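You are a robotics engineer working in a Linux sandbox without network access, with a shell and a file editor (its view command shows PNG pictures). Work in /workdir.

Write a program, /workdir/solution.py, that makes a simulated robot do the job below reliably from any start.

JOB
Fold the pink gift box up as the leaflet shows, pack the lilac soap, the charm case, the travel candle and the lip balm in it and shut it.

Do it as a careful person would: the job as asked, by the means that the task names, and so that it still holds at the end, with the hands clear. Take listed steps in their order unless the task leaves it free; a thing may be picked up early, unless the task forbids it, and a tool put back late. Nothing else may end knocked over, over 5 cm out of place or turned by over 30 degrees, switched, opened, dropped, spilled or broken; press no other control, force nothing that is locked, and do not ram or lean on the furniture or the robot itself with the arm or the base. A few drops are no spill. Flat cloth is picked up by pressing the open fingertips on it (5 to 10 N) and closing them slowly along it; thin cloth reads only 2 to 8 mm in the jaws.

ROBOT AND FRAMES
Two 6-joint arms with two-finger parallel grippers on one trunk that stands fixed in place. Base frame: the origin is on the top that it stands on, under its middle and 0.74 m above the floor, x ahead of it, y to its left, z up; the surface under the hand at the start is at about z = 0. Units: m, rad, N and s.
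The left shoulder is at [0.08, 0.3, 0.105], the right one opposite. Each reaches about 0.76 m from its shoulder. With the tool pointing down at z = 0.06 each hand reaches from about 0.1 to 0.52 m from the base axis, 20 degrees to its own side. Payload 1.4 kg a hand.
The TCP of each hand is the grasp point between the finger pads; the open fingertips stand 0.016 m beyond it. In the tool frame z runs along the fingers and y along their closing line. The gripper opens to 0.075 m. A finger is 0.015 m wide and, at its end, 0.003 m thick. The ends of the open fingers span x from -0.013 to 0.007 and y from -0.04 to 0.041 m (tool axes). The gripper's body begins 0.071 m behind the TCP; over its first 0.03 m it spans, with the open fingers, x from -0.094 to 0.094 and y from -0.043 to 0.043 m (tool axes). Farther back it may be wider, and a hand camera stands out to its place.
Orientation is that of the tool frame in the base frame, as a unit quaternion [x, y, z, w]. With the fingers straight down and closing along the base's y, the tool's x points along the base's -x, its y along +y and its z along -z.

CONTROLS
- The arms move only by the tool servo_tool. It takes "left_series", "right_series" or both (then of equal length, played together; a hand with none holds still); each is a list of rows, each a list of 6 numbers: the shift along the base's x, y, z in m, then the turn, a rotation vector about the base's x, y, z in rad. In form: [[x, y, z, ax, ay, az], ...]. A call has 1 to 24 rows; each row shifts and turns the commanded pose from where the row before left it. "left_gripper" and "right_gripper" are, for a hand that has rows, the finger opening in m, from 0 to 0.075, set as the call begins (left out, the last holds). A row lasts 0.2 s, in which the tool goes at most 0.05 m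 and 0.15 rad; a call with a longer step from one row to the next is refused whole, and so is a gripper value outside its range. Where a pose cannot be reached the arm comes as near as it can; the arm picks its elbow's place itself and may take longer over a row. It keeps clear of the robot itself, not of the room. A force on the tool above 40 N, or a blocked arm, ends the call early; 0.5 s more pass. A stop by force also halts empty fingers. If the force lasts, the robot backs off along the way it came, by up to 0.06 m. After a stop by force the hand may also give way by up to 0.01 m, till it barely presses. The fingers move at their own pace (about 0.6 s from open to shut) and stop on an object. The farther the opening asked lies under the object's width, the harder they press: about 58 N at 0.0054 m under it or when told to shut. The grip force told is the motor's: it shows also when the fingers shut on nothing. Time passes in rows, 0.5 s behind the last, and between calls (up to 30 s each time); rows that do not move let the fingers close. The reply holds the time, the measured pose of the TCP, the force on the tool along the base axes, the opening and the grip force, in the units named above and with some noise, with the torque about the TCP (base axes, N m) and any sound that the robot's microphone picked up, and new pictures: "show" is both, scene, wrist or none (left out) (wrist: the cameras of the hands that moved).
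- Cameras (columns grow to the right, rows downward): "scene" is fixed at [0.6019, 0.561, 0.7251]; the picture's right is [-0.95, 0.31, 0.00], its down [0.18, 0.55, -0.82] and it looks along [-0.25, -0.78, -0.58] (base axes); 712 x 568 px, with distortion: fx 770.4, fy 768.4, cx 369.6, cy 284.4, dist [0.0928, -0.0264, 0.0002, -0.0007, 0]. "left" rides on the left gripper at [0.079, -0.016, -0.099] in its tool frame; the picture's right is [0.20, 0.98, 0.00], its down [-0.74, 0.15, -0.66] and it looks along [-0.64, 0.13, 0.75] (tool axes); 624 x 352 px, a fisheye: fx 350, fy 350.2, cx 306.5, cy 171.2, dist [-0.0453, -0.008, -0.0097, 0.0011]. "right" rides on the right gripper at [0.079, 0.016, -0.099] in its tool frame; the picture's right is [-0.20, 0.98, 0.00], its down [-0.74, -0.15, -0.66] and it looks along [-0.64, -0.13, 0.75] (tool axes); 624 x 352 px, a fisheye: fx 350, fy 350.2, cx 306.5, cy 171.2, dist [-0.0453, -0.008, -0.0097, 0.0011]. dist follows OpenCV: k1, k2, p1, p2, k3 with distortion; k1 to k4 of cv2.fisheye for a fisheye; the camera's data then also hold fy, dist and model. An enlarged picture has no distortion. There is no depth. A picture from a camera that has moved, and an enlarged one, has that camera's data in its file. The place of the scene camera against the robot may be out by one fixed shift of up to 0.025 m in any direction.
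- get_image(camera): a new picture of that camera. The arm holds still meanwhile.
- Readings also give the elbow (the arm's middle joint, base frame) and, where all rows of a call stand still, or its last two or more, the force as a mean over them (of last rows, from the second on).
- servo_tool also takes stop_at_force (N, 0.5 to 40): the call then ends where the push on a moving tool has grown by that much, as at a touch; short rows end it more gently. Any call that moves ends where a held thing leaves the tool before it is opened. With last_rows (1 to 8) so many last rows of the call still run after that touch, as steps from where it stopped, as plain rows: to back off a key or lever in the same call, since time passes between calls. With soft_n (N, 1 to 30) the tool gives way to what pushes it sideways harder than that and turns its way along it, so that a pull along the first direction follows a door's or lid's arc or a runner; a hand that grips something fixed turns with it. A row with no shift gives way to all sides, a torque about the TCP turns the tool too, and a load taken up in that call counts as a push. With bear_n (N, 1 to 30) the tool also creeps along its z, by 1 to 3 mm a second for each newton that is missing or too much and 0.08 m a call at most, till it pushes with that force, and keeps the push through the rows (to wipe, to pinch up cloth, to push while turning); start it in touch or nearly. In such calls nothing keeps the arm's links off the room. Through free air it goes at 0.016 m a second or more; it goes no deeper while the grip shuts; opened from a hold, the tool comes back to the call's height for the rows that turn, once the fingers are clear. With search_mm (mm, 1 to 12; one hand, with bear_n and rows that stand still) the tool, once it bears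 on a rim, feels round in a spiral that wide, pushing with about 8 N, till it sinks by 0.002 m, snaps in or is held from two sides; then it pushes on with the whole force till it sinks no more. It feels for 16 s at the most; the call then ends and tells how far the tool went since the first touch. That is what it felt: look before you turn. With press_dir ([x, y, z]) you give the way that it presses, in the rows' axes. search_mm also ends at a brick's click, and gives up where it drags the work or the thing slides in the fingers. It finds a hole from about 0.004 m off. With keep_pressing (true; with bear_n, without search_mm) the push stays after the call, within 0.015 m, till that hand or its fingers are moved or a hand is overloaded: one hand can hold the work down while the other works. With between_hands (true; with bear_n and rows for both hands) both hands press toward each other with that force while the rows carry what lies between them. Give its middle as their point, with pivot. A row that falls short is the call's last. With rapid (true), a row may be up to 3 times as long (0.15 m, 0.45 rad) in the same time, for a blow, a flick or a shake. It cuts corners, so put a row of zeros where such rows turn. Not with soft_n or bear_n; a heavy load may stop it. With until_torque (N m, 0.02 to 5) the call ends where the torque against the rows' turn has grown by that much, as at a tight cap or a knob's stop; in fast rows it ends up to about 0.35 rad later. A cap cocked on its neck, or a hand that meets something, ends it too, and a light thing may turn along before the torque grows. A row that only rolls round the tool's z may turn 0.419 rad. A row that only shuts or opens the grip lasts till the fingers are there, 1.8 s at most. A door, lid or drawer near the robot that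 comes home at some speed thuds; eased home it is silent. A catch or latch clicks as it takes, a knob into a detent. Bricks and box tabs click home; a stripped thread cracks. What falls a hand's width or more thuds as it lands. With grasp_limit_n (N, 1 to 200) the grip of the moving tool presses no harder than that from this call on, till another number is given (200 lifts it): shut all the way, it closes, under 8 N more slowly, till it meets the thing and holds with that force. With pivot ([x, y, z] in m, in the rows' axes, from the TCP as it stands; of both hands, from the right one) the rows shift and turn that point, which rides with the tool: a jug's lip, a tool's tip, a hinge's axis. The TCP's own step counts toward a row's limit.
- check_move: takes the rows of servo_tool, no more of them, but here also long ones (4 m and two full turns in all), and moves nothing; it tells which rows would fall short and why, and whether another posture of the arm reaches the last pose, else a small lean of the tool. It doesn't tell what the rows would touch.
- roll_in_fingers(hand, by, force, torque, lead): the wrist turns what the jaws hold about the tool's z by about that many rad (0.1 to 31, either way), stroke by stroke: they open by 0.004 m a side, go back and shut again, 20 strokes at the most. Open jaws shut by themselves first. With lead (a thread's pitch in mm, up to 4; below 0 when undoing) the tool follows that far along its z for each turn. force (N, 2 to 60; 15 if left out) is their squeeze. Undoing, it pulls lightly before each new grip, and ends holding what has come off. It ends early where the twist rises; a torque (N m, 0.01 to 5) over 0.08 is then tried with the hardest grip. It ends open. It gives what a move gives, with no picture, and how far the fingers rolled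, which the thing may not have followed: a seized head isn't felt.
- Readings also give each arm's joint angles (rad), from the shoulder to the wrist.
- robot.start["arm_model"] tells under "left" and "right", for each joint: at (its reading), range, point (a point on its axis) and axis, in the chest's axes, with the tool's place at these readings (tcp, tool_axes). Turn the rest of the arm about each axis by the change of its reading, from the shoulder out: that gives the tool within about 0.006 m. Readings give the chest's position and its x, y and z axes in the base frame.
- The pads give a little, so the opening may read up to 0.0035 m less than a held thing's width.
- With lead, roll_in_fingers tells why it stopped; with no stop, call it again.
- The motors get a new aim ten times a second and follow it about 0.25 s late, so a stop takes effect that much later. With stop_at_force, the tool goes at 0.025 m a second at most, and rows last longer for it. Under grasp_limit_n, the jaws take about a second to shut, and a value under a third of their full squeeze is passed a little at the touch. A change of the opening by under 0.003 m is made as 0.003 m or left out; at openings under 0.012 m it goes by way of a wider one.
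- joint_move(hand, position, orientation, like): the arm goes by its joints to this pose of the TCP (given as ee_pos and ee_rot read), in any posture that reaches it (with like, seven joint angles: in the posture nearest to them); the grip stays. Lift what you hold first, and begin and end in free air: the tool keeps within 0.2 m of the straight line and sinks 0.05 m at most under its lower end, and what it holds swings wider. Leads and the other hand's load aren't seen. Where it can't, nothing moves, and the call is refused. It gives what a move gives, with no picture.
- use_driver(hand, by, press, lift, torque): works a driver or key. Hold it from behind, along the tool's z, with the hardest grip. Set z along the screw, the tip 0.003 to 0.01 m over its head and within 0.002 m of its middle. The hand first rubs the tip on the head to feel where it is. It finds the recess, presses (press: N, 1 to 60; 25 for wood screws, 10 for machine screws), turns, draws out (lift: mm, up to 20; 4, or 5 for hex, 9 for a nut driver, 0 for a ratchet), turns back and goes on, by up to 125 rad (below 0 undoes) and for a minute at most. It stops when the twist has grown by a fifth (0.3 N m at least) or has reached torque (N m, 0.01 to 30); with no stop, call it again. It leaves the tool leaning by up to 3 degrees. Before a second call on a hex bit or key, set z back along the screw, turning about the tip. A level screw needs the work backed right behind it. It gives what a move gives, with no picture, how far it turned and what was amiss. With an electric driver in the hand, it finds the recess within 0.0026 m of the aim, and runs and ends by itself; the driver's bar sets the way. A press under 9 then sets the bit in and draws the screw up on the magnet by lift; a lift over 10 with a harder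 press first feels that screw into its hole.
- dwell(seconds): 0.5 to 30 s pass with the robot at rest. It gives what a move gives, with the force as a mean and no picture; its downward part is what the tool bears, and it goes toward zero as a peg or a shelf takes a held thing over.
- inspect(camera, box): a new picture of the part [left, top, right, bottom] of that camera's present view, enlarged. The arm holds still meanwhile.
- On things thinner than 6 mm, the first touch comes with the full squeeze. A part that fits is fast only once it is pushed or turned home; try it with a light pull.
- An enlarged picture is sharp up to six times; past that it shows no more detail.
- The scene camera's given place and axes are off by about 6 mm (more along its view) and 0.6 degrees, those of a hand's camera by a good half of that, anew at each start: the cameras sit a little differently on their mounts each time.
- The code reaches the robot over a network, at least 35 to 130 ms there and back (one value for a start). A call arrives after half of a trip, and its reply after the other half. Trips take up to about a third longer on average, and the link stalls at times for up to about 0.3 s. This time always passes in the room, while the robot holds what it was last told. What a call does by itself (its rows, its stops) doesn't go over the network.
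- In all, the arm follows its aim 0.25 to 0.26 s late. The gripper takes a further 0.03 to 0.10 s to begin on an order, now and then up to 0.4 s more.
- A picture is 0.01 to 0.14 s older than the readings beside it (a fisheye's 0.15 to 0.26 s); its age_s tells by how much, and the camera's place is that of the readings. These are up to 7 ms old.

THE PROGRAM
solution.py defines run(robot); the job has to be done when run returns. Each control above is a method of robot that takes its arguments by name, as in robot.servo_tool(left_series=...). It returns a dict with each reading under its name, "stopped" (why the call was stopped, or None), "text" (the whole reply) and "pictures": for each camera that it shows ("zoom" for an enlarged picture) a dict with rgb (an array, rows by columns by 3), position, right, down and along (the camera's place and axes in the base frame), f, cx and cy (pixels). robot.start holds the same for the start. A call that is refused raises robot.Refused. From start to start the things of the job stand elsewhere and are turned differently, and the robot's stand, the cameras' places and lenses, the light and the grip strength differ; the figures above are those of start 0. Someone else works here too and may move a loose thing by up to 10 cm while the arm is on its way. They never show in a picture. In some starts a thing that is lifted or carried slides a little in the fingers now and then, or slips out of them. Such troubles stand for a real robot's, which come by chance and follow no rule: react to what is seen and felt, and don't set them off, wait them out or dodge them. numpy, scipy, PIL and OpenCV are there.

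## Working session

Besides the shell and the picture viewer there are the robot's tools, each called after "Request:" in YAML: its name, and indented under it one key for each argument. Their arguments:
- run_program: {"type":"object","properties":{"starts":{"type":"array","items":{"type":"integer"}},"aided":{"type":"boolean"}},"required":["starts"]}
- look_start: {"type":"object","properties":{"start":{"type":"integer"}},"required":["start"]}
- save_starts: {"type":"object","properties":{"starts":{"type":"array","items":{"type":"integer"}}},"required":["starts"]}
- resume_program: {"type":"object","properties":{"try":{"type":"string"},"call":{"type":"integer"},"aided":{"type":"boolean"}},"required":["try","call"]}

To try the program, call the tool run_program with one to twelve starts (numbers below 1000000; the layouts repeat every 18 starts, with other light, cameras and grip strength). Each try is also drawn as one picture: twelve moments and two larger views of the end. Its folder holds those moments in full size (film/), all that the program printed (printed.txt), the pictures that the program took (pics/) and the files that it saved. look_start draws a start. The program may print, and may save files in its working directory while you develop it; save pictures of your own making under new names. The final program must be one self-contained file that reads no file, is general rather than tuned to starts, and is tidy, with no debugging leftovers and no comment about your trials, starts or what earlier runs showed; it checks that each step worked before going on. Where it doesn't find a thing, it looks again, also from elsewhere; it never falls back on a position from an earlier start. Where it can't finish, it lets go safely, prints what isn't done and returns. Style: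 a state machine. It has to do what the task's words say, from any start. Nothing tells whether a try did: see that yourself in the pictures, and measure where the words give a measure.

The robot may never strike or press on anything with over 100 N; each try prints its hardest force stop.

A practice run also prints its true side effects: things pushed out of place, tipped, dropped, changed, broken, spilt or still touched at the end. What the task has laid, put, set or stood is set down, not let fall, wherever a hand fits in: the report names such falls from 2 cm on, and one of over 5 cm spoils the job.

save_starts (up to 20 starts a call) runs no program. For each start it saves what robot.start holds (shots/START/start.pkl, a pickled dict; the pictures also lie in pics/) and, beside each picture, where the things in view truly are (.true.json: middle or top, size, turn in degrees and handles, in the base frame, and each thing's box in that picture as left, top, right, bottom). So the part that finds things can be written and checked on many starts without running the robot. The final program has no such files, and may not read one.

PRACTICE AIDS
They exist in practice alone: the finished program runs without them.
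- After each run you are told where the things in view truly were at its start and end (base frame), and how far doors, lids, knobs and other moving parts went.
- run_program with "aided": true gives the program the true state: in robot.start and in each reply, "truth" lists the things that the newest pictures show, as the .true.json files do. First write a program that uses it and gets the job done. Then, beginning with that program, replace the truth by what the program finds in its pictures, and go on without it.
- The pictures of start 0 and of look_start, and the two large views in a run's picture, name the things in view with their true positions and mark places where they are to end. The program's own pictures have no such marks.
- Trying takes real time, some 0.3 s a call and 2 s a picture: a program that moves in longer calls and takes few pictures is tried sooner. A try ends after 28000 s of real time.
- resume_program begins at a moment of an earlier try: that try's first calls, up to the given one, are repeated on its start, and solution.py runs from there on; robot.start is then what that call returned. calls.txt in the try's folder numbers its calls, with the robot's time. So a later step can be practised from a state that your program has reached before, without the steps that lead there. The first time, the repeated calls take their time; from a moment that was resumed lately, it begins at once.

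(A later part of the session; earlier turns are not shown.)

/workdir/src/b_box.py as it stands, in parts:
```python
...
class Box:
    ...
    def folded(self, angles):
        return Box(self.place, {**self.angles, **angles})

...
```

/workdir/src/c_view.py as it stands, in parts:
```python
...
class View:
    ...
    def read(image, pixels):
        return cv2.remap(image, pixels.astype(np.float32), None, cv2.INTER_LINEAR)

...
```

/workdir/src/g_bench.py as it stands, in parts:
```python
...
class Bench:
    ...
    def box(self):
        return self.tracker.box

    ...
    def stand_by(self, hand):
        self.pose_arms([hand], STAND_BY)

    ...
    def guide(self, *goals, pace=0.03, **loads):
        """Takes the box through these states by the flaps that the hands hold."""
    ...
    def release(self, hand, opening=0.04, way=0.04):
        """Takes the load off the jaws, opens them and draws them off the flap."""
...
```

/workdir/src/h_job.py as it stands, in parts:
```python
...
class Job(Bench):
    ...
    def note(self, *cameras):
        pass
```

```bash
cd /workdir && cat src/h_job.py src/z_dev.py src/y_truth.py; cat mkdev
```

```text
# ---------------------------------------------------------------- the job

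FRONT_GRIP = "base", fingertip(vec(0.0634, 0, 0.014), tool_axes(-Z, Y, 15))
TUCK_GRIP = edge_grip("tuck", 0.028, Y, 0, 20)


class Job(Bench):

    def carry_gift(self, hand, source, target):
        self.arms.travel({hand: pose(0.05 * Z) @ source}, {hand: OPEN}, self.clearance())
        self.arms.move(hand, source, pace=0.02)
        self.arms.grip({hand: 0})
        self.arms.travel({hand: pose(0.015 * Z) @ target}, height=0.06)
        self.arms.move(hand, target, pace=0.01)
        self.arms.grip({hand: OPEN})
        self.rise(hand)

    def centre_blank(self):
        for _ in range(3):
            if abs(self.box.centre[1]) < 0.09:
                break
            hand = "left" if self.box.centre[1] > 0 else "right"
            self.drag({hand: apply(self.box.place, -0.03 * X)},
                      lying(max(self.box.centre[0], 0.28), 0, self.box.heading))
            self.look(*HANDS)
        return "overhang"

    def overhang(self):
        goal = lying(self.edge - 0.022, 0, 0)
        for _ in range(6):
            miss = difference(self.box.place, goal)
            if abs(miss[0]) + 0.12 * abs(miss[5]) < 0.028 and abs(miss[1]) < 0.03:
                return "fold_sides"
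            middle = apply(self.box.place, -0.04 * X)
            self.drag({hand: middle + 0.1 * s * turn(-miss[3:] / 2) @ Y for hand, s in HANDS.items()}, goal)
            self.look(*HANDS)
        raise Trouble("the blank does not come to the table's edge")

    def fold_sides(self):
        grips = {hand: edge_grip("side" + TAG[s], 0.033, -X, -0.088, 22) for hand, s in HANDS.items()}
        shape = self.box.folded({"side+": 25, "side-": 25})
        self.take(grips, shape, sink=0.007)
        self.clamp(grips, shape.raised(0.002))
        for hand, s in HANDS.items():
            side = "side" + TAG[s]
            if s > 0:
                shape = self.box.placed(lying(0.3, 0, 0))
                self.guide(shape.folded({"side+": 65, "side-": 65}).raised(0.002), shape.folded({"side+": 30, "side-": 30}))
            grip = edge_grip(side, 0.04, -X, 0.0, 15)
            self.arms.grip({hand: 0.02})
            self.arms.move(hand, on(self.box, grip))
            self.clamp({hand: grip}, self.box)
            self.note()
            if s > 0:
                self.arms.grip({"right": 0.02})
                grip = edge_grip("side-", 0.04, -X, 0.0, 15)
                self.arms.move("right", on(self.box, grip))
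                self.clamp({"right": grip}, self.box)
            self.guide(self.box.placed(lying(0.3, 0.03 * s, -8 * s)).folded({side: 135}))
            self.guide(self.box.folded({side: 72}))
            self.release(hand)
            self.stand_by(hand)
            self.note()
        self.look(*HANDS)
        return "fold_ears"

    def fold_ear(self, hand, name):
        panel, s = PANELS[name], HANDS[hand]
        grip = name, fingertip(panel.hinge + 0.038 * panel.outward, tool_axes(-s * Y, -panel.outward))
        ease = {a: self.arms.ease(hand, on(self.box.folded({name: a}), grip)) for a in range(0, 121 if name == 'front ear+' else 176, 5)}
        first = min(a for a in ease if ease[a] > 0.15)
        tool = pose(on(self.box, grip)[:3, 3], on(self.box.folded({name: first}), grip)[:3, :3])
        self.arms.travel({hand: tool @ pose(-0.04 * Z)}, {hand: 0.04}, self.clearance())
        self.arms.move(hand, tool, pace=0.02)
        self.clamp({hand: grip}, self.box.folded({name: first}))
        self.note(tag=first)
        self.guide(self.box.folded({name: max(a for a in ease if ease[a] > 0)}))
        self.note()
        self.guide(self.box.folded({name: 75 if name == 'front ear+' else 95}))
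        self.release(hand)
        self.tracker.expect(self.box.folded({name: 85}), 0.015, [name])
        self.look(hand)

    def fold_ears(self):
        for hand, s in HANDS.items():
            self.stand_by(OTHER[hand])
            for end in ("back", "front"):
                self.fold_ear(hand, end + " ear" + TAG[s])
        return "take_front"

    def take_front(self):
        wall = edge_grip("side-", 0.033, -X, 0.04, 28)
        self.take_from_above("right", wall)
        flat = self.box.placed(lying(0.27, 0.05, 70)).folded({"side-": 80})
        tipped = flat.placed(flat.place @ motion(vec(0, 0, 0, rad(-18), 0, 0), 0.11 * Y)).folded({"side-": 75})
        self.guide(flat.raised(0.004), tipped)
        self.note()
        grips = {"left": edge_grip("inner", 0.03, Y, 0.015, 20)}
        shape = flat.folded({"front": 25})
        self.take(grips, shape, run_in=0.05)
        self.guide(flat)
        self.clamp(grips, shape)
        self.note()
        return "raise_front"

    def raise_front(self):
        self.guide(self.box.folded({"front": 80, "side-": 76}), right=("base", -10), left=("front", 3))
        self.note()
        self.guide(self.box.folded({"side-": 94}), self.box.folded({"side-": 94, "front": 92}), right=("base", -12), left=("front", 3.5))
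        self.note()
        self.guide(self.box.folded({"front": 50}), right=("base", -14))
        self.release("left")
        self.note()
        self.glance("left")
        return "roll_front"

    def roll_front(self):
        hand, opening = "left", 0.038
        axes = self.box.place[:3, :3]

        def aim(point, tilt, offset, force, torque=ORIGIN):
            tool = fingertip(point, about(Y, tilt) @ tool_axes(-Z, Y, 15), offset)
            self.want = self.box.place @ tool
            return self.arms.solve(hand, self.box.place @ tool, axes @ force, axes @ torque)

        def push(front, roll, force, gap=0.0):
            top = min(68, max(roll / 2, roll - 12))
            frame = Box(lying(0, 0, 0), {"front": front, "top": top, "inner": roll - top}).frames["inner"]
            return aim(apply(frame, vec(0.142, 0.025, -CARD / 2 - gap)), np.interp(roll, (50, 125), (25, 4)), -opening / 2 - 0.002,
                       force * frame[:3, 2] - np.interp(roll, (30, 125), (0, 6)) * X)

        def report(n):
            self.note(tag=(n, np.round(axes.T @ difference(self.want, self.arms.tool(hand))[:3] * 1e3).tolist()))
            pass

        start = self.box.angles["front"]
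        if start < 30:
            raise Trouble("the front wall is not up")
        self.arms.play({hand: self.arms.route(hand, push(start, 8, 0, 0.03), self.clearance())}, {hand: opening})
        self.arms.play({hand: [push(a, 10, 2.5 * (a - start) / (90 - start)) for a in np.linspace(start, 90, 5)]}, pace=0.02)
        report(0)
        for rolls, force in (((25, 40, 55), 5), ((70, 88), 7), ((78,), 2), ((95,), 7), ((85,), 2), ((105, 125), 7)):
            self.arms.play({hand: [push(90, a, force) for a in rolls]}, pace=0.012)
            report(rolls[-1])
        self.arms.play({"right": [self.arms.solve("right", on(self.box.folded({"side-": 89}), self.grips["right"]), -14 * Z)]})
        report('relax')
        for width, height, load in ((0.03, 0.012, 3), (0.02, 0.019, 0), (0.012, 0.019, 0), (0.006, 0.018, 0)):
            self.arms.play({hand: [aim(vec(0.0682, 0.025, height), 0, width / 2, vec(-3, 0, -load))]}, {hand: width}, 0.012, rest=1)
            report(width)
        for width, tilt in ((0.006, -3), (0.012, -10)):
            self.arms.play({hand: [aim(vec(0.0585, 0.025, 0.015), tilt, -width / 2, vec(-3, 0, -7), -0.7 * Y)]}, {hand: width}, 0.012, rest=1)
            report(width)
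        self.arms.play({hand: [aim(vec(0.0633, 0.025, 0.018), 0, 0, ORIGIN)]}, {hand: 0.035})
        self.note()
        self.rise("left")
        self.note()
        self.tracker.expect(self.box.folded({"front": 90, "top": 85, "inner": 95, "side+": 89, "side-": 89, "front ear+": 90, "front ear-": 90}))
        self.glance("left")
        return "fold_tuck"

    def fold_tuck(self):
        self.release("right", 0.018)
        self.look("right")
        self.take_from_above("left", FRONT_GRIP)
        flat = self.box.placed(lying(0.28, 0.15, 90))
        tipped = flat.placed(flat.place @ motion(vec(0, 0, 0, 0, rad(6), 0), 0.068 * X))
        self.guide(flat.raised(0.003), tipped)
        self.glance("right")
        self.note()
        self.take({"right": TUCK_GRIP}, self.box.folded({"tuck": 20}))
        self.guide(flat)
        self.clamp({"right": TUCK_GRIP}, flat.folded({"tuck": 25, "back": 4}))
        self.note()
        self.guide(self.box.folded({"tuck": 30, "lid": 44, "back": 14}))
        self.note()
        self.guide(self.box.folded({"tuck": 92, "lid": 26, "back": 4}))
        self.note()
        self.release("left")
        self.stand_by("left")
        self.guide(self.box.placed(lying(0.15, 0, 180)).folded({"tuck": 62}))
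        self.note()
        self.release("right")
        self.look(*HANDS)
        return "fold_wings"

    def fold_wings(self):
        for hand, s in HANDS.items():
            name = "wing" + TAG[-s]
            grips = {hand: edge_grip(name, 0.028, X, -0.015, 10)}
            shape = self.box.folded({name: 25})
            self.stand_by(OTHER[hand])
            self.take(grips, shape)
            self.clamp(grips, shape)
            self.note()
            self.guide(self.box.folded({name: 130}))
            self.note()
            self.guide(self.box.folded({name: 75}))
            self.release(hand)
            self.look(*HANDS)
        return "crease_wings"

    def crease_wings(self):
        for hand, s in HANDS.items():
            name = "wing" + TAG[-s]
            panel = PANELS[name]
            spot = panel.hinge - 0.045 * panel.outward - 0.008 * X + CARD / 2 * Z

            def tool(box, width, tilt=18):
                axes = about(panel.axis, tilt) @ tool_axes(-Z, X, 15)
                return box.frames["lid"] @ fingertip(spot, axes, -np.sign(axes[:, 1] @ panel.outward) * width / 2)

            flat = self.box.folded({"lid": 0, "back": 0})
            self.stand_by(OTHER[hand])
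            self.arms.travel({hand: tool(self.box, OPEN) @ pose(-0.04 * Z)}, {hand: OPEN}, self.clearance())
            self.arms.play({hand: [self.arms.solve(hand, tool(self.box, OPEN)), self.arms.solve(hand, tool(flat, OPEN), -12 * Z)]}, pace=0.015)
            self.note()
            for width, tilt in ((0.06, 18), (0.045, 18), (0.03, 18), (0.018, 8)):
                self.arms.play({hand: [self.arms.solve(hand, tool(flat, width, tilt), -12 * Z)]}, {hand: width})
                self.note(tag=width)
            self.arms.play({hand: [self.arms.solve(hand, pose(0.01 * Z) @ tool(flat, 0.018, 8))]}, {hand: OPEN})
            self.rise(hand, height=0.06)
            self.note()
            self.look(*HANDS)
        return "pack"

    def pack(self):
        return "done"

    def note(self, *cameras):
        pass


import builtins,pickle,base64,traceback,time
_f=open('out.txt','w')
def say(*a): builtins.print(*a,file=_f,flush=True)
class Spy:
    def __init__(s,r): s.r=r; s.start=r.start; s.Refused=r.Refused; s.n=CALL0; s.log=[]; s.true=None; s.T={}; s.clock=0; s.see(r.start)
    def see(s,r):
        if r.get('truth'):
            s.true=truebox(r['truth'],s.true); s.T.update({t['name']:t for t in r['truth']})
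        s.clock=r.get('clock',s.clock)
    def __getattr__(s,name):
        def call(**k):
            r=getattr(s.r,name)(**k); s.n+=1; s.see(r)
            s.log.append((s.n,name,k,{a:b for a,b in r.items() if a!='pictures'}))
            if name in('servo_tool','dwell'):
                for l in r['text'].split('\n'):
                    if not any(w in l[:22] for w in ('clock','ee_pos','ee_rot','wrist_force','moment','grip_width','grasp_force','joint angles','elbow:','chest','joints allow','mean force','stops so far','stopped in')): say('  >>',s.n,l)
            return r
        return call
def plain(b): return b and (b.place,b.angles)
class Dev(Job):
    def __init__(s,robot):
        super().__init__(robot); s.looks=[]; s.snaps=[]; s.scene=None
    def note(s,*cams,tag=''):
        r=s.arms.reply
        say('  ',s.robot.n,tag,boxstr(s.robot.true),'| w %.1f %.1f'%(r['left_grip_width']*1e3,r['right_grip_width']*1e3),'F',*[np.round(r[h+'_wrist_force']).astype(int).tolist() for h in HANDS])
        for c in cams:
            if c=='zoom': s.zoom()
            else: s.robot.get_image(camera=c)
    def zoom(s,half=0.16,u=0.0):
        s.scene=s.scene or s.picture('scene'); P=apply((s.robot.true or s.box).place,vec(u,0,0.02)); c=s.scene.project(P); w=half*s.scene.lens['f']/norm(P-s.scene.eye)
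        b=[int(x) for x in (max(0,c[0]-w),max(0,c[1]-w*.8),min(712,c[0]+w),min(568,c[1]+w*.8))]
        if b[2]-b[0]>30 and b[3]-b[1]>30: s.robot.inspect(camera='scene',box=b)
    def glance(s,hand):
        v=s.picture(hand); t=s.tracker
        s.looks.append(dict(n=s.robot.n,cam=hand,joints=v.joints,guess=plain(t.box),true=plain(s.robot.true),errors=t.errors.copy(),spread=t.spread.copy(),state=s.state))
        t.box=s.robot.true; t.forget(t.PLACE,six(0.0005,0.2)); t.forget(t.FOLDS,rad(np.ones(14)*0.5))
        q=t.fit(v,(40,30,20,12,8,5,3)); t.box=s.robot.true
        return q
    def survey(s):
        s.edge=0.425; s.tracker.box=s.robot.true
        for h in HANDS: s.glance(h)
        s.arms.play({h:[vec(-0.1*k,-0.35,1.55,1.45,-0.7*k,-1.57*k)] for h,k in HANDS.items()},pace=0.048,rest=1)
        for h in HANDS: s.glance(h)
        s.look(*HANDS)
        for n,h,spot in (('lilac soap','right',(0.24,-0.43)),('charm case','right',(0.33,-0.43)),('travel candle','left',(0.3,0.48))):
            t=s.robot.T[n]; p=vec(*t['centre'][:2],0.024); a0=bearing(shoulder(h)-p); per=180 if 'soap' in n else 90
            a=a0+(t['yaw']+90-a0+per/2)%per-per/2
            s.carry_gift(h,pose(p,tool_axes(-Z,about(Z,a)@X)),pose(vec(*spot,0.025),tool_axes(-Z,shoulder(h)-vec(*spot,0))))
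        s.look(*HANDS)
        return 'centre_blank'
def run(robot):
    spy=Spy(robot); j=Dev(spy); j.state='survey'
    if SNAP:
        d=pickle.loads(base64.b64decode(SNAP)); j.arms.aim=d.pop('aim'); j.tracker.errors=d.pop('errors'); j.tracker.spread=d.pop('spread'); j.tracker.box=Box(*d.pop('box')); t=d.pop('true'); spy.true=t and Box(*t); spy.T=d.pop('T'); j.__dict__.update(d)
        j.state=FIRST or j.state
    try:
        while j.state not in('done',LAST):
            say('==',j.state,'call',spy.n,'t %.0f'%spy.clock,boxstr(spy.true))
            j.snaps.append((spy.n,pickle.dumps({**{k:v for k,v in j.__dict__.items() if k not in('robot','tracker','arms','looks','snaps','scene')},'aim':dict(j.arms.aim),'errors':j.tracker.errors,'spread':j.tracker.spread,'box':plain(j.box),'true':plain(spy.true),'T':spy.T})))
            j.state=getattr(j,j.state)()
        j.snaps.append((spy.n,pickle.dumps({**{k:v for k,v in j.__dict__.items() if k not in('robot','tracker','arms','looks','snaps','scene')},'aim':dict(j.arms.aim),'errors':j.tracker.errors,'spread':j.tracker.spread,'box':plain(j.box),'true':plain(spy.true),'T':spy.T})))
    except Exception: say(traceback.format_exc(-4)[-700:])
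    say('== END',j.state,'call',spy.n,'t %.0f'%spy.clock,boxstr(spy.true))
    try: j.zoom()
    finally: pickle.dump(dict(log=spy.log,looks=j.looks,snaps=j.snaps),open('log.pkl','wb'))
def zoomat(s,P,half):
    s.scene=s.scene or s.picture('scene'); P=apply((s.robot.true or s.box).place,vec(*P)); c=s.scene.project(P); w=half*s.scene.lens['f']/norm(P-s.scene.eye)
    s.robot.inspect(camera='scene',box=[int(x) for x in (max(0,c[0]-w),max(0,c[1]-w*.8),min(712,c[0]+w),min(568,c[1]+w*.8))])
Dev.zoomat=zoomat
np.set_printoptions(precision=4,suppress=True,linewidth=190)
NAMES={'front wall':'front','wall top':'top','inner wall':'inner','back wall':'back','lid':'lid','lid flap':'tuck'}
for _a,_t in (('right','+'),('left','-')): NAMES.update({_a+' side':'side'+_t,_a+' front ear':'front ear'+_t,_a+' back ear':'back ear'+_t,_a+' lid wing':'wing'+_t})
SHORT={n:(''.join(w[0] for w in n.split())+n[-1] if n[-1] in '+-' else n[:2]) for n in CREASES}
def truebox(things,old=None):
    T={t['name'].replace('pink gift box ',''):t for t in things}
    ang={**(old.angles if old else {}),**{NAMES[n]:x['now'] for n,x in T.items() if n in NAMES}}
    m=Box(np.eye(4),ang); A=[];B=[]
    for n,x in T.items():
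        if n in NAMES:
            c=PANELS[NAMES[n]].parent; ok=True
            while c!='base': ok&=c in [NAMES[k] for k in T if k in NAMES]; c=PANELS[c].parent
            if ok:
                p,ax=m.hinge(NAMES[n]); A+=[p+ax*.04,p-ax*.04]; B+=[x['pivot']+vec(*x['axis'])*.04,x['pivot']-vec(*x['axis'])*.04]
    if len(A)<4:
        t=T.get('pink gift box')
        return Box(lying(*t['centre'][:2],t['yaw']-90),ang) if t else old and old.folded(ang)
    A=np.array(A);B=np.array(B); R=Rotation.align_vectors(B-B.mean(0),A-A.mean(0))[0].as_matrix(); c=B.mean(0)-R@A.mean(0)
    for child,par in (('lid','back'),('lid flap','lid'),('wall top','front')):
        if child in T and par not in [NAMES[k] for k in T if k in NAMES]:
            p=apply(invert(Box(pose(c,R),ang).frames[PANELS[par].parent]),vec(*T[child]['pivot']))-PANELS[par].hinge
            ang[par]=deg(np.arctan2(p[2],p@PANELS[par].outward))
    if R[2,2]>0.99993 and c[2]<0.0028: return Box(lying(c[0],c[1],bearing(R[:,0])),ang)
    return Box(pose(c,R),ang)
def boxstr(b,th=2.5):
    if b is not None and b.angles["tuck"]>10: b=b.folded({n:0 for n in ("front","top","inner","side+","side-","front ear+","front ear-") if 74<b.angles[n]<106})
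    if b is None: return 'none'
    R=b.place[:3,:3]; s='(%d,%d,%d) h%.0f'%(*np.round(b.centre*1e3),b.heading)
    if R[2,2]<0.9999: s+=' nose%+.0f roll%+.0f'%(deg(np.arcsin(R[2,0])),deg(np.arcsin(R[2,1])))
    return s+' '+' '.join('%s%s%.0f'%(SHORT[n],'' if n[-1] in '+-' and a>0 else '=',a) for n,a in b.angles.items() if abs(a)>th)
#!/usr/bin/env python3
"""mkdev [last=STATE] [from=RUN:STATE[:k]] [first=STATE] [extra=file]"""
import sys,glob,pickle,base64,py_compile
o=dict(a.split('=') for a in sys.argv[1:]); snap='';n=0
if 'from' in o:
    r,st,*k=o['from'].split(':'); d=sorted(glob.glob(f'/workdir/runs/{r}*'))[-1]
    n,b=[(n,b) for n,b in pickle.load(open(d+'/log.pkl','rb'))['snaps'] if pickle.loads(b)['state']==st][int(k[0]) if k else 0]
    snap=base64.b64encode(b).decode(); print('resume',d.split('/')[-1],'call',n)
s=''.join(open(f).read() for f in sorted(glob.glob('/workdir/src/[a-h]_*.py'))+['/workdir/src/y_truth.py'])
s+=f"CALL0={n}; FIRST={o.get('first')!r}; LAST={o.get('last')!r}; SNAP={snap!r}; OPT={o!r}\n"+open('/workdir/src/z_dev.py').read()
if 'extra' in o: s+=open(o['extra']).read()
open('/workdir/solution.py','w').write(s); py_compile.compile('/workdir/solution.py',doraise=True)
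```

```bash
cd /workdir && cat src/c_view.py src/d_track.py; cat dry.py plan.py dev.py guard.py; cat out lg.py tab.py show.py
```

```text
# ---------------------------------------------------------------- pictures

TABLE_TINT = vec(0.93, 1.0, 0.86)


class View:
    """A picture with its camera, and the colour classes that the searches use."""

    def __init__(self, name, picture, joints=None, balance=None):
        self.name, self.lens, self.joints = name, picture, joints
        self.given = pose(picture["position"],
                          np.array([picture["right"], picture["down"], picture["along"]]).T)
        self.camera = self.given
        rgb = cv2.GaussianBlur(np.asarray(picture["rgb"], np.float32), (0, 0), 0.8) + 2
        self.height, self.width = rgb.shape[:2]
        ratio = rgb / rgb[..., 1:2]
        green = ((ratio[..., 0] < 0.99) & (ratio[..., 0] > 0.8) & (ratio[..., 2] < 0.97)
                 & (rgb[..., 1] > 70))
        self.balance = np.ones(3) if balance is None else balance
        if green.mean() > 0.05:
            self.balance = TABLE_TINT / np.median(ratio[green], 0)
        self.rgb = rgb * self.balance.astype(np.float32)
        r, g, b = np.moveaxis(self.rgb, 2, 0)
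        self.light = (r + g + b) / 3
        self.red, self.blue = np.log(r / g), np.log(b / g)
        self.pink = self.red - np.abs(self.blue - 0.02)
        self.blush = r - g - np.abs(b - 1.02 * g)

    @property
    def eye(self):
        return self.camera[:3, 3]

    def project(self, points):
        x, y, z = np.moveaxis((points - self.eye) @ self.camera[:3, :3], -1, 0)
        model, k = self.lens.get("model"), self.lens.get("dist")
        if model == "fisheye":
            r = np.hypot(x, y) + 1e-9
            t = np.minimum(np.arctan2(r, z), 1.35)
            scale = t * np.polyval([k[3], k[2], k[1], k[0], 1], t * t) / r
            x, y = x * scale, y * scale
        else:
            x, y = x / np.maximum(z, 1e-3), y / np.maximum(z, 1e-3)
            if model:
                r2 = np.minimum(x * x + y * y, 1.0)
                scale = np.polyval([k[4], k[1], k[0], 1], r2)
                x, y = (x * scale + 2 * k[2] * x * y + k[3] * (r2 + 2 * x * x),
                        y * scale + 2 * k[3] * x * y + k[2] * (r2 + 2 * y * y))
        return np.stack([self.lens["f"] * x + self.lens["cx"],
                         self.lens.get("fy", self.lens["f"]) * y + self.lens["cy"]], -1)

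    def inside(self, pixels, border=2):
        return np.all((pixels > border) & (pixels < vec(self.width, self.height) - 1 - border), -1)

    @staticmethod
    def read(image, pixels):
        return cv2.remap(image, pixels.astype(np.float32), None, cv2.INTER_LINEAR)

    def match_rim(self, box, reach):
        """Pairs the box's cut edges with the ends of pink found within `reach` pixels of them.

        Gives the rim indices, the side of the card that faces the camera, the edges' normals
        and the pixels found, and then the indices of all rim points that ought to show.
        """
        points, outward, normal = box.rim()
        sight = self.eye - points
        facing = np.sum(sight * normal, 1) / norm(sight, axis=1)
        face = np.sign(facing)[:, None] * CARD / 2
        near = points + face * normal
        pixels = self.project(near)
        along = self.project(near + 0.001 * np.cross(outward, normal)) - pixels
        out = along[:, ::-1] * (1, -1) / (norm(along, axis=1)[:, None] + 1e-9)
        spread = np.sum((self.project(near + 0.001 * outward) - pixels) * out, 1)
        out *= np.sign(spread)[:, None]
        cut = np.sum((self.project(points - face * normal) - pixels) * out, 1)
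        due = np.flatnonzero(self.inside(pixels, 5) & (np.abs(facing) > 0.12)
                             & ~box.hides(self.eye, near))
        if not len(due):
            return due, face[due], out[due], pixels[due], due
        pixels, out, cut = pixels[due, None], out[due, None], cut[due, None, None]
        steps = np.arange(-reach, reach + 0.1, 0.5 if reach < 12 else 1.0)
        line = pixels + out * steps[None, :, None]
        before, beyond = line - 2.5 * out, line + (3 + np.maximum(cut, 0)) * out
        fall = self.read(self.blush, line - out) - self.read(self.blush, line + out)
        ground = self.read(self.pink, beyond)
        good = ((self.read(self.pink, before) > 0.17)
                & (fall > 0.22 * self.read(self.blush, before))
                & (fall >= np.roll(fall, 1, 1)) & (fall > np.roll(fall, -1, 1))
                & ((ground < -0.07) | ((ground > 0.17) & (cut[..., 0] > 1)))
                & (self.read(self.light, beyond) > 0.5 * self.read(self.light, before))
                & self.inside(before) & self.inside(beyond))
        good[:, [0, -1]] = False
        rows = np.flatnonzero(good.any(1))
        best = np.argmin(np.where(good, np.abs(steps), np.inf), 1)[rows]
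        low, mid, high = (fall[rows, best + k] for k in (-1, 0, 1))
        shift = (steps[1] - steps[0]) * 0.5 * (low - high) / (low - 2 * mid + high)
        out = out[rows, 0]
        return due[rows], face[due[rows]], out, line[rows, best] + shift[:, None] * out, due

    def rim_error(self, box, match):
        """How many pixels each paired edge is off, and how that changes as the edge moves."""
        index, face, out, found, _ = match
        points, _, normal = box.rim()[:, index]
        points = points + face * normal
        pixels = self.project(points)
        slope = np.stack([np.sum((self.project(points + 1e-4 * axis) - pixels) * out, 1)
                          for axis in (X, Y, Z)], 1) / 1e-4
        return np.sum((pixels - found) * out, 1), np.hstack([slope, np.cross(points, slope)])


# ---------------------------------------------------------------- tracking

def six(shift, angle):
    return np.r_[[shift] * 3, [rad(angle)] * 3]


class Tracker:
    """A Kalman filter over the box's state and the errors of the arms and cameras.

    Each arm has offsets of its joints, of its foot and of its camera's mount. Each picture has
    a small error of its own as well.
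    """

    SLOTS = {"left": slice(0, 18), "right": slice(18, 36), "scene": slice(36, 42)}
    PICTURE, PLACE, FOLDS = slice(42, 48), slice(48, 54), slice(54, 68)

    def __init__(self):
        arm = np.r_[rad(vec(0.7, 1, 2, 2, 2, 3)), six(0.002, 0.3), six(0.002, 0.25)]
        self.errors = np.zeros(48)
        self.spread = np.diag(np.r_[arm, arm, six(0.012, 0.5), np.ones(26)] ** 2)
        self.box = None

    def foot(self, hand):
        return motion(self.errors[self.SLOTS[hand]][6:12], shoulder(hand))

    def tool(self, hand, joints):
        """Where the tool truly is at these joint readings."""
        return self.foot(hand) @ forward(hand, joints + self.errors[self.SLOTS[hand]][:6])[0]

    def joints(self, hand, tool):
        """The joint readings at which the tool truly has this pose."""
        return inverse(hand, invert(self.foot(hand)) @ tool) - self.errors[self.SLOTS[hand]][:6]

    def correct(self, view):
        """Sets the view's true camera pose; gives the camera's twist for each error."""
        slot, columns = self.SLOTS[view.name], np.zeros((6, 48))
        errors = self.errors[slot]
        if view.name == "scene":
            view.camera = motion(errors, view.given[:3, 3]) @ view.given
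            columns[:, slot] = twists(np.eye(3), view.eye)
        else:
            hand, tool = view.name, self.tool(view.name, view.joints)
            mount = invert(forward(hand, view.joints)[0]) @ view.given
            view.camera = tool @ motion(errors[12:], HAND_CAMERA) @ mount
            columns[:, slot] = np.hstack([forward(hand, view.joints + errors[:6])[1],
                                          twists(np.eye(3), shoulder(hand)),
                                          twists(tool[:3, :3], view.eye)])
        columns[:, self.PICTURE] = twists(np.eye(3), view.eye)
        view.camera = motion(self.errors[self.PICTURE], view.eye) @ view.camera
        return columns

    def forget(self, slot, deviations):
        self.spread[slot, :] = self.spread[:, slot] = 0
        self.spread[slot, slot] = np.diag(np.square(deviations))

    def expect(self, box, shift=0.008, loose=(), lifted=False):
        """Starts anew from where the box ought to be; the `loose` creases are in doubt."""
        self.box = box
        rise, tilt = (0.01, 0.1) if lifted else (0.0004, 0.004)
        self.forget(self.PLACE, vec(shift, shift, rise, tilt, tilt, 8 * shift))
        self.forget(self.FOLDS, rad([20 if name in loose else 2 if abs(box.angles[name]) > 5
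                                     else 0.5 for name in CREASES]))

    def shift_state(self, box, errors, change):
        self.errors = errors + change[:48]
        self.box = Box(motion(change[self.PLACE], box.centre) @ box.place,
                       zip(CREASES, list(box.angles.values()) + deg(change[self.FOLDS])))

    def fit(self, view, reaches=(24, 16, 10, 6, 4, 3)):
        """Fits the box's edges to a picture; gives the share of them that was found."""
        self.forget(self.PICTURE, six(0.0012, 0.25))
        box, errors, change = self.box, self.errors, np.zeros(68)
        prior = weight = invert(self.spread)
        for reach in reaches:
            columns = self.correct(view)
            match = view.match_rim(self.box, reach)
            if len(match[0]) < 25:
                self.box, self.errors = box, errors
                self.correct(view)
                return 0.0
            miss, slope = view.rim_error(self.box, match)
            points, axes = np.moveaxis([self.box.hinge(name) for name in CREASES], 1, 0)
            creases = np.hstack([np.cross(points, axes), axes]).T
            rows = np.hstack([-slope @ columns, slope @ twists(np.eye(3), self.box.centre),
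                              slope @ creases * RIM_HANGS[match[0]]])
            miss = miss - rows @ change
            for _ in range(5):
                trust = 1 / (1 + ((miss + rows @ change) * 4 / reach) ** 2) / (reach / 3) ** 2
                weight = prior + rows.T @ (rows * trust[:, None])
                change = np.linalg.solve(weight, -rows.T @ (trust * miss))
            self.shift_state(box, errors, change)
        self.correct(view)
        self.errors[self.PICTURE] = 0
        self.spread = invert(weight)
        return len(match[0]) / len(match[4])


# kinematic dry run of solution.py (dev build): python3 dry.py [start]
import sys,os,numpy as np; sys.path.insert(0,'/workdir'); from util import load,truth
os.chdir('/workdir/tmp'); G={}; exec(compile(open('/workdir/solution.py').read(),'/workdir/solution.py','exec'),G); globals().update({k:v for k,v in G.items() if k[0]!='_'})
exec(open('/workdir/guard.py').read())
OWN={('motor','mast'):.062,('body','mast'):.045,('cam','mast'):.045,('wrist','mast'):.066,('motor','upper'):.094,('motor','foot'):.11,('body','upper'):.09,('body','foot'):.105,('cam','upper'):.065,('cam','foot'):.068}
st=int(sys.argv[1]) if len(sys.argv)>1 else 15
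class Fake:
    Refused=KeyError
    def __init__(s):
        s.start=load(st); s.start['truth']=list(truth(st).values()); s.t=0; s.w={h:.075 for h in HANDS}; s.low=9
        s.T={h:pose(s.start[h+'_ee_pos'],Rotation.from_quat(s.start[h+'_ee_rot']).as_matrix()) for h in HANDS}
        if SNAP: s.T={h:forward(h,q)[0] for h,q in pickle.loads(base64.b64decode(SNAP))['aim'].items()}; s.start.pop('truth')
    def rep(s):
        r=dict(stopped=None,text='clock',clock=s.t)
        for h in HANDS: r.update({h+'_ee_pos':s.T[h][:3,3],h+'_ee_rot':Rotation.from_matrix(s.T[h][:3,:3]).as_quat(),h+'_grip_width':max(s.w[h],.0021),h+'_wrist_force':[0,0,0]})
        return r
    def dwell(s,seconds): s.t+=seconds; return s.rep()
    def get_image(s,camera): return dict(pictures=s.start['pictures'])
    def inspect(s,**k): return {}
    def servo_tool(s,**k):
        n=max(len(k.get(h+'_series',())) for h in HANDS); W={}
        for i in range(n):
            for h in HANDS:
                s.w[h]=k.get(h+'_gripper',s.w[h])
                if h+'_series' not in k: continue
                row=np.array(k[h+'_series'][i]); assert norm(row[:3])<=.05 and norm(row[3:])<=.15,row
                s.T[h]=motion(row,s.T[h][:3,3])@s.T[h]; q=inverse(h,s.T[h])
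                if slack(q)<0.02: W['tight',h]=q.round(2)
                for kk,d in own(h,q).items():
                    if d<OWN[kk]: W[h,kk]=round(min(float(d),W.get((h,kk),9)),3)
            R=dict(motor=.04,body=.025,cam=.025,wrist=.05,fore=.04)
            for kk,d in dists(*[inverse(h,s.T[h]) for h in HANDS]).items():
                d=float(d-R[kk[0]]-R[kk[1]])
                if d<0.025: W[kk]=round(min(d,W.get(kk,9)),3)
        if W: G['say']('   warn',[f.name for f in traceback.extract_stack()[3:-3]],W)
        s.t+=.6+.2*n; return s.rep()
G["Dev"].glance=lambda s,h:1.0; G['Dev'].zoomat=G['Dev'].note=lambda s,*a,**k:None
G['run'](Fake()); print(open('out.txt').read())
exec(open('/workdir/dev.py').read()); exec(open('/workdir/guard.py').read())
import itertools
OWN={('motor','mast'):.062,('body','mast'):.045,('cam','mast'):.045,('wrist','mast'):.066,('motor','upper'):.094,('motor','foot'):.11,('body','upper'):.09,('body','foot'):.105,('cam','upper'):.065,('cam','foot'):.068}
RR=dict(motor=.04,body=.025,cam=.025,wrist=.05,fore=.04)
def margin(tools):
    "tools: dict hand->pose. gives (joint slack rad, clearance m, what)"
    Q={h:inverse(h,T) for h,T in tools.items()}; sl=min(slack(q) for q in Q.values())
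    if sl<-0.05: return sl,0,''
    c=[(d-OWN[k],k) for h,q in Q.items() for k,d in own(h,q).items()]
    if len(Q)==2: c+=[(d-RR[k[0]]-RR[k[1]],k) for k,d in dists(Q['left'],Q['right']).items()]
    return (sl,*min(c))
def worst(seq):
    sl=min(slack(inverse(h,T)) for t in seq for h,T in t.items())
    if sl<-0.05: return round(float(sl),2),0,''
    m=[margin(t) for t in seq]; c=min((x[1],x[2]) for x in m)
    return round(float(sl),2),round(float(c[0]),3),c[1]
import glob,json,pickle,sys,copy,os
sys.path.insert(0,'/workdir')
for f in sorted(glob.glob('/workdir/src/[a-h]_*.py')): exec(compile(open(f).read(),f,'exec'))
from util import loadpic
exec(open('/workdir/src/y_truth.py').read())
def draw(view,box,match=None,s=2,col=(255,255,0),im=None):
    if im is None: im=cv2.resize(np.ascontiguousarray(np.asarray(view.lens['rgb'])[:,:,::-1]),None,fx=s,fy=s,interpolation=cv2.INTER_CUBIC)
    for n,F in (box.frames.items() if box else ()):
        o=PANELS[n].outline; P=apply(F,np.concatenate([np.linspace(a,b,int(norm(a-b)/0.004)+2) for a,b in zip(o,np.roll(o,-1,0))]))
        P=P+F[:3,2]*CARD/2*np.sign((view.eye-F[:3,3])@F[:3,2])
        for p in view.project(P)[~box.hides(view.eye,P)]: cv2.circle(im,(int((p[0]+.5)*s),int((p[1]+.5)*s)),1,col,-1)
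    if match is not None:
        for p in match[3]: cv2.circle(im,(int((p[0]+.5)*s),int((p[1]+.5)*s)),1,(0,0,255),-1)
    return im
def sheet(ims,cols,W=None,f='/workdir/tmp/a.png'):
    W=W or ims[0].shape[1]; ims=[cv2.resize(a,(W,a.shape[0]*W//a.shape[1]),interpolation=cv2.INTER_AREA) for a in ims]; H=max(len(a) for a in ims)
    ims=[np.pad(a,((0,H-len(a)+2),(0,2),(0,0))) for a in ims]
    while len(ims)%cols: ims.append(ims[0]*0)
    cv2.imwrite(f,np.vstack([np.hstack(ims[k:k+cols]) for k in range(0,len(ims),cols)]))
def parts(h,q):
    T,_=forward(h,q); s=HANDS[h]; R1=turn(q[0]*Z); p2=shoulder(h)+R1@vec(.02,0,0); p3=p2+R1@turn(q[1]*Y)@vec(0,0,.264); R3=R1@turn((q[1]+q[2]-np.pi/2)*Y); p4=p3+R3@vec(.245,0,.06); p5=apply(T,vec(-.044,0,-.1663))
    L=lambda a,b,n=6: np.linspace(a,b,n)
    return dict(motor=apply(T,L(vec(-.044,0,-.08),vec(-.044,0,-.18))),body=apply(T,np.array([(x,y,-.065) for x in (-.085,-.045,-.005) for y in(-.025,.025)])),cam=apply(T,L(vec(-.02,0,-.12),vec(.085,-.016*s,-.105))),
      wrist=L(p4,p5,3),fore=L(p3+R3@vec(0.04,0,.06),p4),upper=L(p2,p3,12),foot=L(shoulder(h)*(1,1,.3),shoulder(h),4))
MAST=np.r_[np.linspace(vec(0,0,0),vec(0,0,.5),30),[vec(.035*np.cos(a),.035*np.sin(a),z) for a in range(7) for z in (0.02,.06,.1)]]
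def dmin(a,b): return norm(a[:,None]-b[None],axis=2).min()
def dists(ql,qr):
    A,B=parts('left',ql),parts('right',qr); K=['motor','body','cam','wrist','fore']
    o={}
    for a in K:
        for b in K: k=tuple(sorted((a,b))); o[k]=min(o.get(k,9),dmin(A[a],B[b]))
    return o
def own(h,q):
    A=parts(h,q); return {**{(a,'mast'):dmin(A[a],MAST) for a in('motor','body','cam','wrist')},**{(a,b):dmin(A[a],A[b]) for a in('motor','body','cam') for b in('upper','foot')}}
#!/bin/bash
cat $(ls -d /workdir/runs/*|tail -1)/out.txt | cut -c1-${1:-150}
# lg.py RUN a b [hand]: print log lines
exec(open('/workdir/dev.py').read())
d=sorted(glob.glob('/workdir/runs/'+sys.argv[1].strip('.')+'*'))[-1]; L=pickle.load(open(d+'/log.pkl','rb')); b=None
for n,name,k,r in L['log']:
    if r.get('truth'): b=truebox(r['truth'],b)
    if int(sys.argv[2])<=n<=int(sys.argv[3]) and name=='servo_tool':
        for h in HANDS:
            if h+'_series' in k: print(n,h[0],len(k[h+'_series']),(np.array(r[h+'_ee_pos'])*1e3).round().astype(int),'F',np.round(r[h+'_wrist_force']).astype(int),'w%.1f'%(r[h+'_grip_width']*1e3),end=' ')
        print(boxstr(b) if len(sys.argv)>4 else '')
exec(open('/workdir/dev.py').read())
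for r in sys.argv[1:]:
    d=sorted(glob.glob('/workdir/runs/'+r.strip('.')+'*'))[-1]; L=pickle.load(open(d+'/log.pkl','rb')); b=None
    for n,name,k,rep in L['log']:
        if rep.get('truth'): b=truebox(rep['truth'],b)
        if name=='servo_tool' and b.angles['inner']>60:
            a=b.angles; p=apply(Box(np.eye(4),a).frames['inner'],vec(0.16,0,0))*1e3
            print(r,n,a['front'],a['top'],a['inner'],'tab u %.2f z %.2f'%(p[0],p[2]),'w',rep['left_grip_width'],rep['left_grasp_force'])
import sys,glob,cv2,numpy as np
# show.py run [cols] [width] [sel...]
r=sorted(glob.glob('/workdir/runs/*'))[-1] if sys.argv[1]=='.' else sorted(glob.glob(f'/workdir/runs/{sys.argv[1]}*'))[-1]
cols=int(sys.argv[2]); W=int(sys.argv[3])
f=[x for x in sorted(glob.glob(r+'/pics/*.png'),key=lambda s:int(s.split('/')[-1].split('_')[0])) if '/000_' not in x]
if len(sys.argv)>5: f=[x for x in f if sys.argv[5] in x]
if len(sys.argv)>4:
    s=eval('np.s_['+sys.argv[4]+']'); f=[f[i] for i in s] if isinstance(s,tuple) else f[s]
z=[]
H=max(int(W*cv2.imread(x).shape[0]/cv2.imread(x).shape[1]) for x in f)
for x in f:
    a=cv2.imread(x); a=cv2.resize(a,(W,int(W*a.shape[0]/a.shape[1])),interpolation=cv2.INTER_AREA); a=(255*(a/255.)**0.8).astype(np.uint8)
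    o=np.zeros((H,W,3),np.uint8); o[:len(a)]=a; cv2.putText(o,x.split('/')[-1][:-4],(4,16),0,0.55,(0,255,255),1); o[:,-1]=255; o[-1]=255; z.append(o)
while len(z)%cols: z.append(z[0]*0)
cv2.imwrite('/workdir/tmp/a.png',np.vstack([np.hstack(z[k:k+cols]) for k in range(0,len(z),cols)])); print(r,len(f))
```

```bash
cd /workdir && ls runs | tail -15; ls runs/051*; ./out; ls exp tmp | head -80; cat util.py | head -60
```

```text
037_start15
038_start15
039_start15
040_start15
041_start15
042_start15
043_start15
044_start15
045_start15
046_start15
047_start15
048_start15
049_start15
050_start15
051_start15
calls.txt
film
film.png
log.pkl
out.txt
pics
printed.txt
solution.py
== fold_tuck call 151 t 270 (266,44,2) h71 fr=89 to=78 in=101 s+88 fe+90 be+83 s-90 fe-90 be-84
   162  (283,146,9) h90 nose-6 roll-0 fr=90 to=79 in=102 s+88 fe+90 be+83 s-89 fe-90 be-84 | w 8.7 75.0 F [0, -1, 0] [2, 0, 0]
   168  (280,152,2) h90 li=5 tu=23 be+83 be-84 | w 8.4 2.1 F [0, 2, 2] [0, -4, 1]
   169  (279,154,2) h89 ba=12 li=40 tu=36 be+83 be-84 | w 8.4 2.1 F [-1, 2, 2] [0, -4, -1]
^
  File "solution.py", line 911, in fold_tuck
    self.guide(self.box.folded({"tuck": 92, "lid": 26, "back": 4}))
    ~~~~~~~~~~^^^^^^^^^^^^^^^^^^^^^^^^^^^^^^^^^^^^^^^^^^^^^^^^^^^^^
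  File "solution.py", line 720, in guide
    self.arms.play({hand: [self.arms.solve(hand, on(box, grip),
                           ~~~~~~~~~~~~~~~^^^^^^^^^^^^^^^^^^^^^
                                           loads[hand][1] * box.frames[loads[hand][0]][:3, 2])
                                           ^^^^^^^^^^^^^^^^^^^^^^^^^^^^^^^^^^^^^^^^^^^^^^^^^^^
  File "solution.py", line 517, in solve
    raise Trouble(f"the {hand} hand cannot reach its goal")
<run_path>.Trouble: the right hand cannot reach its goal

== END fold_tuck call 169 t 298 (279,154,2) h89 ba=12 li=40 tu=36 be+83 be-84
exp:
e1.py
e10.py
e11.py
e12.py
e13.py
e14.py
e15.py
e16.py
e2.py
e28.py
e29.py
e3.py
e31.py
e33.py
e4.py
e5.py
e6.py
e7.py
e8.py
e9.py
t42.py
t43.py

tmp:
D.pkl
a.png
b.png
l1.png
l2.png
l3.png
log.pkl
m0.png
m1.png
m2.png
obs.pkl
out.txt
t.py
t2.py
t3.py
t4.py
t5.py
t6.py
t7.py
t8.py
t9.py
top.png
import json,pickle,numpy as np,cv2
def load(i): return pickle.load(open(f'/workdir/shots/{i}/start.pkl','rb'))
def truth(i):
    T={}
    for c in ['left','right','scene']:
        for t in json.load(open(f'/workdir/shots/{i}/pics/000_{c}.true.json'))['things']: T[t['name']]=t
    return T
def loadpic(path):
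    p=json.load(open(path+'.json')); p['rgb']=cv2.imread(path+'.png')[:,:,::-1].copy()
    for k in ('position','right','down','along'): p[k]=np.array(p[k])
    return p
def proj(p,P):
    P=np.asarray(P,float); d=P-p['position']
    x=d@p['right']; y=d@p['down']; z=d@p['along']
    m=p.get('model')
    if m=='fisheye':
        r=np.hypot(x,y)+1e-12; th=np.arctan2(r,z); k=p['dist']; t2=th*th
        td=th*(1+t2*(k[0]+t2*(k[1]+t2*(k[2]+t2*k[3])))); td=np.where(th>1.3,9,td); x=x/r*td; y=y/r*td
    else:
        z=np.maximum(z,1e-3); x=x/z;y=y/z
        if m=='radial':
            k1,k2,p1,p2,k3=p['dist']; r2=np.minimum(x*x+y*y,1.2); s=1+r2*(k1+r2*(k2+r2*k3))
            x,y=x*s+2*p1*x*y+p2*(r2+2*x*x),y*s+p1*(r2+2*y*y)+2*p2*x*y
    return np.stack([p['f']*x+p['cx'],p.get('fy',p['f'])*y+p['cy']],-1)
def boxframe(T):
    c=np.array(T['pink gift box']['centre'][:2]); a=np.array(T['pink gift box inner wall']['centre'][:2])-np.array(T['pink gift box back wall']['centre'][:2])
    return c,np.arctan2(a[1],a[0])
def topview(p,x0,x1,y0,y1,res,z=0,c=(0,0),yaw=0):
    xs=np.arange(x1,x0,-res); ys=np.arange(y1,y0,-res)
    X,Y=np.meshgrid(xs,ys,indexing='ij')
    P=np.stack([c[0]+X*np.cos(yaw)-Y*np.sin(yaw),c[1]+X*np.sin(yaw)+Y*np.cos(yaw),X*0+z],-1)
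    uv=proj(p,P).astype(np.float32)
    return cv2.remap(np.ascontiguousarray(p['rgb'][:,:,::-1]),uv[...,0],uv[...,1],cv2.INTER_LINEAR)
```

```bash
cd /workdir && python3 - <<'E'
import re
s=open('src/h_job.py').read()
old=s[s.index('        self.guide(self.box.folded({"tuck": 30, "lid": 44, "back": 14}))'):s.index('        self.release("left")\n        self.stand_by("left")')]
new='''        self.guide(self.box.folded({"tuck": 95, "back": 1}), self.box.folded({"tuck": 56, "lid": 40, "back": 12}))
        self.note()
        self.guide(self.box.folded({"tuck": 52, "lid": 20, "back": 3}))
        self.note()
'''
s=s.replace(old,new).replace('.folded({"tuck": 62}))',')')
open('src/h_job.py','w').write(s)
E
./mkdev from=046:fold_tuck && python3 dry.py | cut -c1-220
```

```text
resume 046_start15 call 150
== fold_tuck call 151 t 0 (266,44,2) h71 fr=89 to=78 in=101 s+88 fe+90 be+83 s-90 fe-90 be-84
   warn ['look', 'pose_arms'] {('body', 'body'): 0.024}
   warn ['guide'] {('tight', 'right'): array([ 1.01,  0.48,  1.19,  1.53, -0.43,  0.91])}
 last):
  File "/workdir/solution.py", line 732, in release
    self.arms.move(hand, self.arms.tool(hand) @ pose(-way * Z))
    ~~~~~~~~~~~~~~^^^^^^^^^^^^^^^^^^^^^^^^^^^^^^^^^^^^^^^^^^^^^
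  File "/workdir/solution.py", line 563, in move
    self.play({hand: self.line(hand, tool, force)},
                     ~~~~~~~~~^^^^^^^^^^^^^^^^^^^
  File "/workdir/solution.py", line 559, in line
    return [self.solve(hand, blend(start, tool, share), force * (share == 1))
            ~~~~~~~~~~^^^^^^^^^^^^^^^^^^^^^^^^^^^^^^^^^^^^^^^^^^^^^^^^^^^^^^^
  File "/workdir/solution.py", line 517, in solve
    raise Trouble(f"the {hand} hand cannot reach its goal")
Trouble: the right hand cannot reach its goal

== END fold_tuck call 173 t 36 (266,44,2) h71 fr=89 to=78 in=101 s+88 fe+90 be+83 s-90 fe-90 be-84
```

```bash
cd /workdir && sed -i 's/{"tuck": 52, "lid": 20, "back": 3}/{"tuck": 64, "lid": 21, "back": 3}/' src/h_job.py && ./mkdev from=046:fold_tuck && python3 dry.py | cut -c1-220
```

```text
resume 046_start15 call 150
== fold_tuck call 151 t 0 (266,44,2) h71 fr=89 to=78 in=101 s+88 fe+90 be+83 s-90 fe-90 be-84
   warn ['look', 'pose_arms'] {('body', 'body'): 0.024}
   warn ['guide'] {('tight', 'right'): array([ 1.01,  0.48,  1.19,  1.53, -0.43,  0.91])}
== fold_wings call 176 t 44 (266,44,2) h71 fr=89 to=78 in=101 s+88 fe+90 be+83 s-90 fe-90 be-84
   warn ['guide'] {('tight', 'right'): array([ 0.99,  0.71,  1.32,  1.53, -0.8 ,  1.21])}
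== crease_wings call 196 t 91 (266,44,2) h71 fr=89 to=78 in=101 s+88 fe+90 be+83 s-90 fe-90 be-84
== pack call 216 t 132 (266,44,2) h71 fr=89 to=78 in=101 s+88 fe+90 be+83 s-90 fe-90 be-84
== END done call 216 t 132 (266,44,2) h71 fr=89 to=78 in=101 s+88 fe+90 be+83 s-90 fe-90 be-84
```

Request:
resume_program:
  try: "046_start15"
  call: 150
  aided: true

```text
start 15: the program ran to its end; ended at 326 s after 37 calls; force stops 1, the hardest at 40 N; side effects: none; picture: runs/052_start15/film.png
truly, at the start (base frame, m): pink gift box middle [0.198, 0.074, 0.002], turned 91.0 degrees; lilac soap middle [0.235, -0.197, 0.013], turned -100.0 degrees; pink gift box inside top [0.197, 0.074, 0.003], turned 91.0 degrees; charm case middle [0.198, -0.108, 0.015], turned -169.0 degrees; travel candle middle [0.369, 0.265, 0.014], turned 104.0 degrees; lip balm middle [0.21, 0.448, 0.012], turned -155.0 degrees; pink gift box right front ear middle [0.286, 0.189, 0.002], turned to -0.0 degrees (shut 90.0, open 0.0); pink gift box inner wall middle [0.336, 0.078, 0.002], turned to 0.0 degrees (shut 90.0, open 0.0); pink gift box right side middle [0.196, 0.187, 0.002], turned to 0.0 degrees (shut 90.0, open 0.0); pink gift box wall top middle [0.311, 0.077, 0.002], turned to -0.0 degrees (shut 90.0, open 0.0); pink gift box front wall middle [0.287, 0.076, 0.002], turned to -0.0 degrees (shut 90.0, open 0.0); pink gift box left front ear middle [0.291, -0.036, 0.002], turned to -0.0 degrees (shut 90.0, open 0.0); pink gift box right back ear middle [0.108, 0.185, 0.002], turned to 0.0 degrees (shut 90.0, open 0.0); pink gift box left side middle [0.201, -0.039, 0.002], turned to 0.0 degrees (shut 90.0, open 0.0); pink gift box back wall middle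 [0.11, 0.072, 0.002], turned to -0.0 degrees (shut 90.0, open 0.0); pink gift box left back ear middle [0.113, -0.041, 0.002], turned to 0.0 degrees (shut 90.0, open 0.0)
truly, at the end (base frame, m): pink gift box middle [0.14, -0.007, 0.002], turned -91.0 degrees; lilac soap middle [0.245, -0.428, 0.013], turned -126.0 degrees; pink gift box inside top [0.142, -0.007, 0.003], turned -91.0 degrees; charm case middle [0.27, -0.25, 0.015], turned 175.0 degrees; travel candle middle [0.306, 0.473, 0.014], turned 128.0 degrees; lip balm middle [0.21, 0.448, 0.012], turned -155.0 degrees; pink gift box left lid wing middle [0.316, 0.092, 0.011], turned to 0.4 degrees (shut 90.0, open 0.0); pink gift box lid middle [0.311, -0.011, 0.01], turned to -0.5 degrees (shut 90.0, open 0.0); pink gift box lid flap middle [0.383, -0.012, 0.028], turned to 44.0 degrees (shut 90.0, open 0.0); pink gift box left back ear middle [0.207, 0.059, 0.024], turned to 83.4 degrees (shut 90.0, open 0.0); pink gift box back wall middle [0.228, -0.009, 0.003], turned to 5.2 degrees (shut 90.0, open 0.0); pink gift box left side middle [0.142, 0.085, 0.023], turned to 88.4 degrees (shut 90.0, open 0.0); pink gift box right lid wing middle [0.311, -0.114, 0.011], turned to 0.2 degrees (shut 90.0, open 0.0); pink gift box right back ear middle [0.205, -0.076, 0.024], turned to 83.0 degrees (shut 90.0, open 0.0); pink gift box left front ear middle [0.078, 0.059, 0.024], turned to 89.5 degrees (shut 90.0, open 0.0); pink gift box inner wall middle [0.08, -0.006, 0.025], turned to 101.3 degrees (shut 90.0, open 0.0)
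truly, parts that move: pink gift box right front ear turns from 90 (shut) to 0 (open) degrees: -0 at the start, -0 to 89.8 on the way, 89.5 at the end; pink gift box inner wall turns from 90 (shut) to 0 (open) degrees: 0 at the start, 0 to 102.7 on the way, 101.3 at the end; pink gift box right side turns from 90 (shut) to 0 (open) degrees: 0 at the start, 0 to 88.6 on the way, 88.4 at the end; pink gift box wall top turns from 90 (shut) to 0 (open) degrees: -0 at the start, -0 to 78.3 on the way, 77.5 at the end; pink gift box front wall turns from 90 (shut) to 0 (open) degrees: -0 at the start, -0 to 90.4 on the way, 89.5 at the end; pink gift box left front ear turns from 90 (shut) to 0 (open) degrees: -0 at the start, -0 to 89.8 on the way, 89.5 at the end; pink gift box right back ear turns from 90 (shut) to 0 (open) degrees: 0 at the start, 0 to 83.1 on the way, 83 at the end; pink gift box left side turns from 90 (shut) to 0 (open) degrees: 0 at the start, 0 to 89.5 on the way, 88.4 at the end
```

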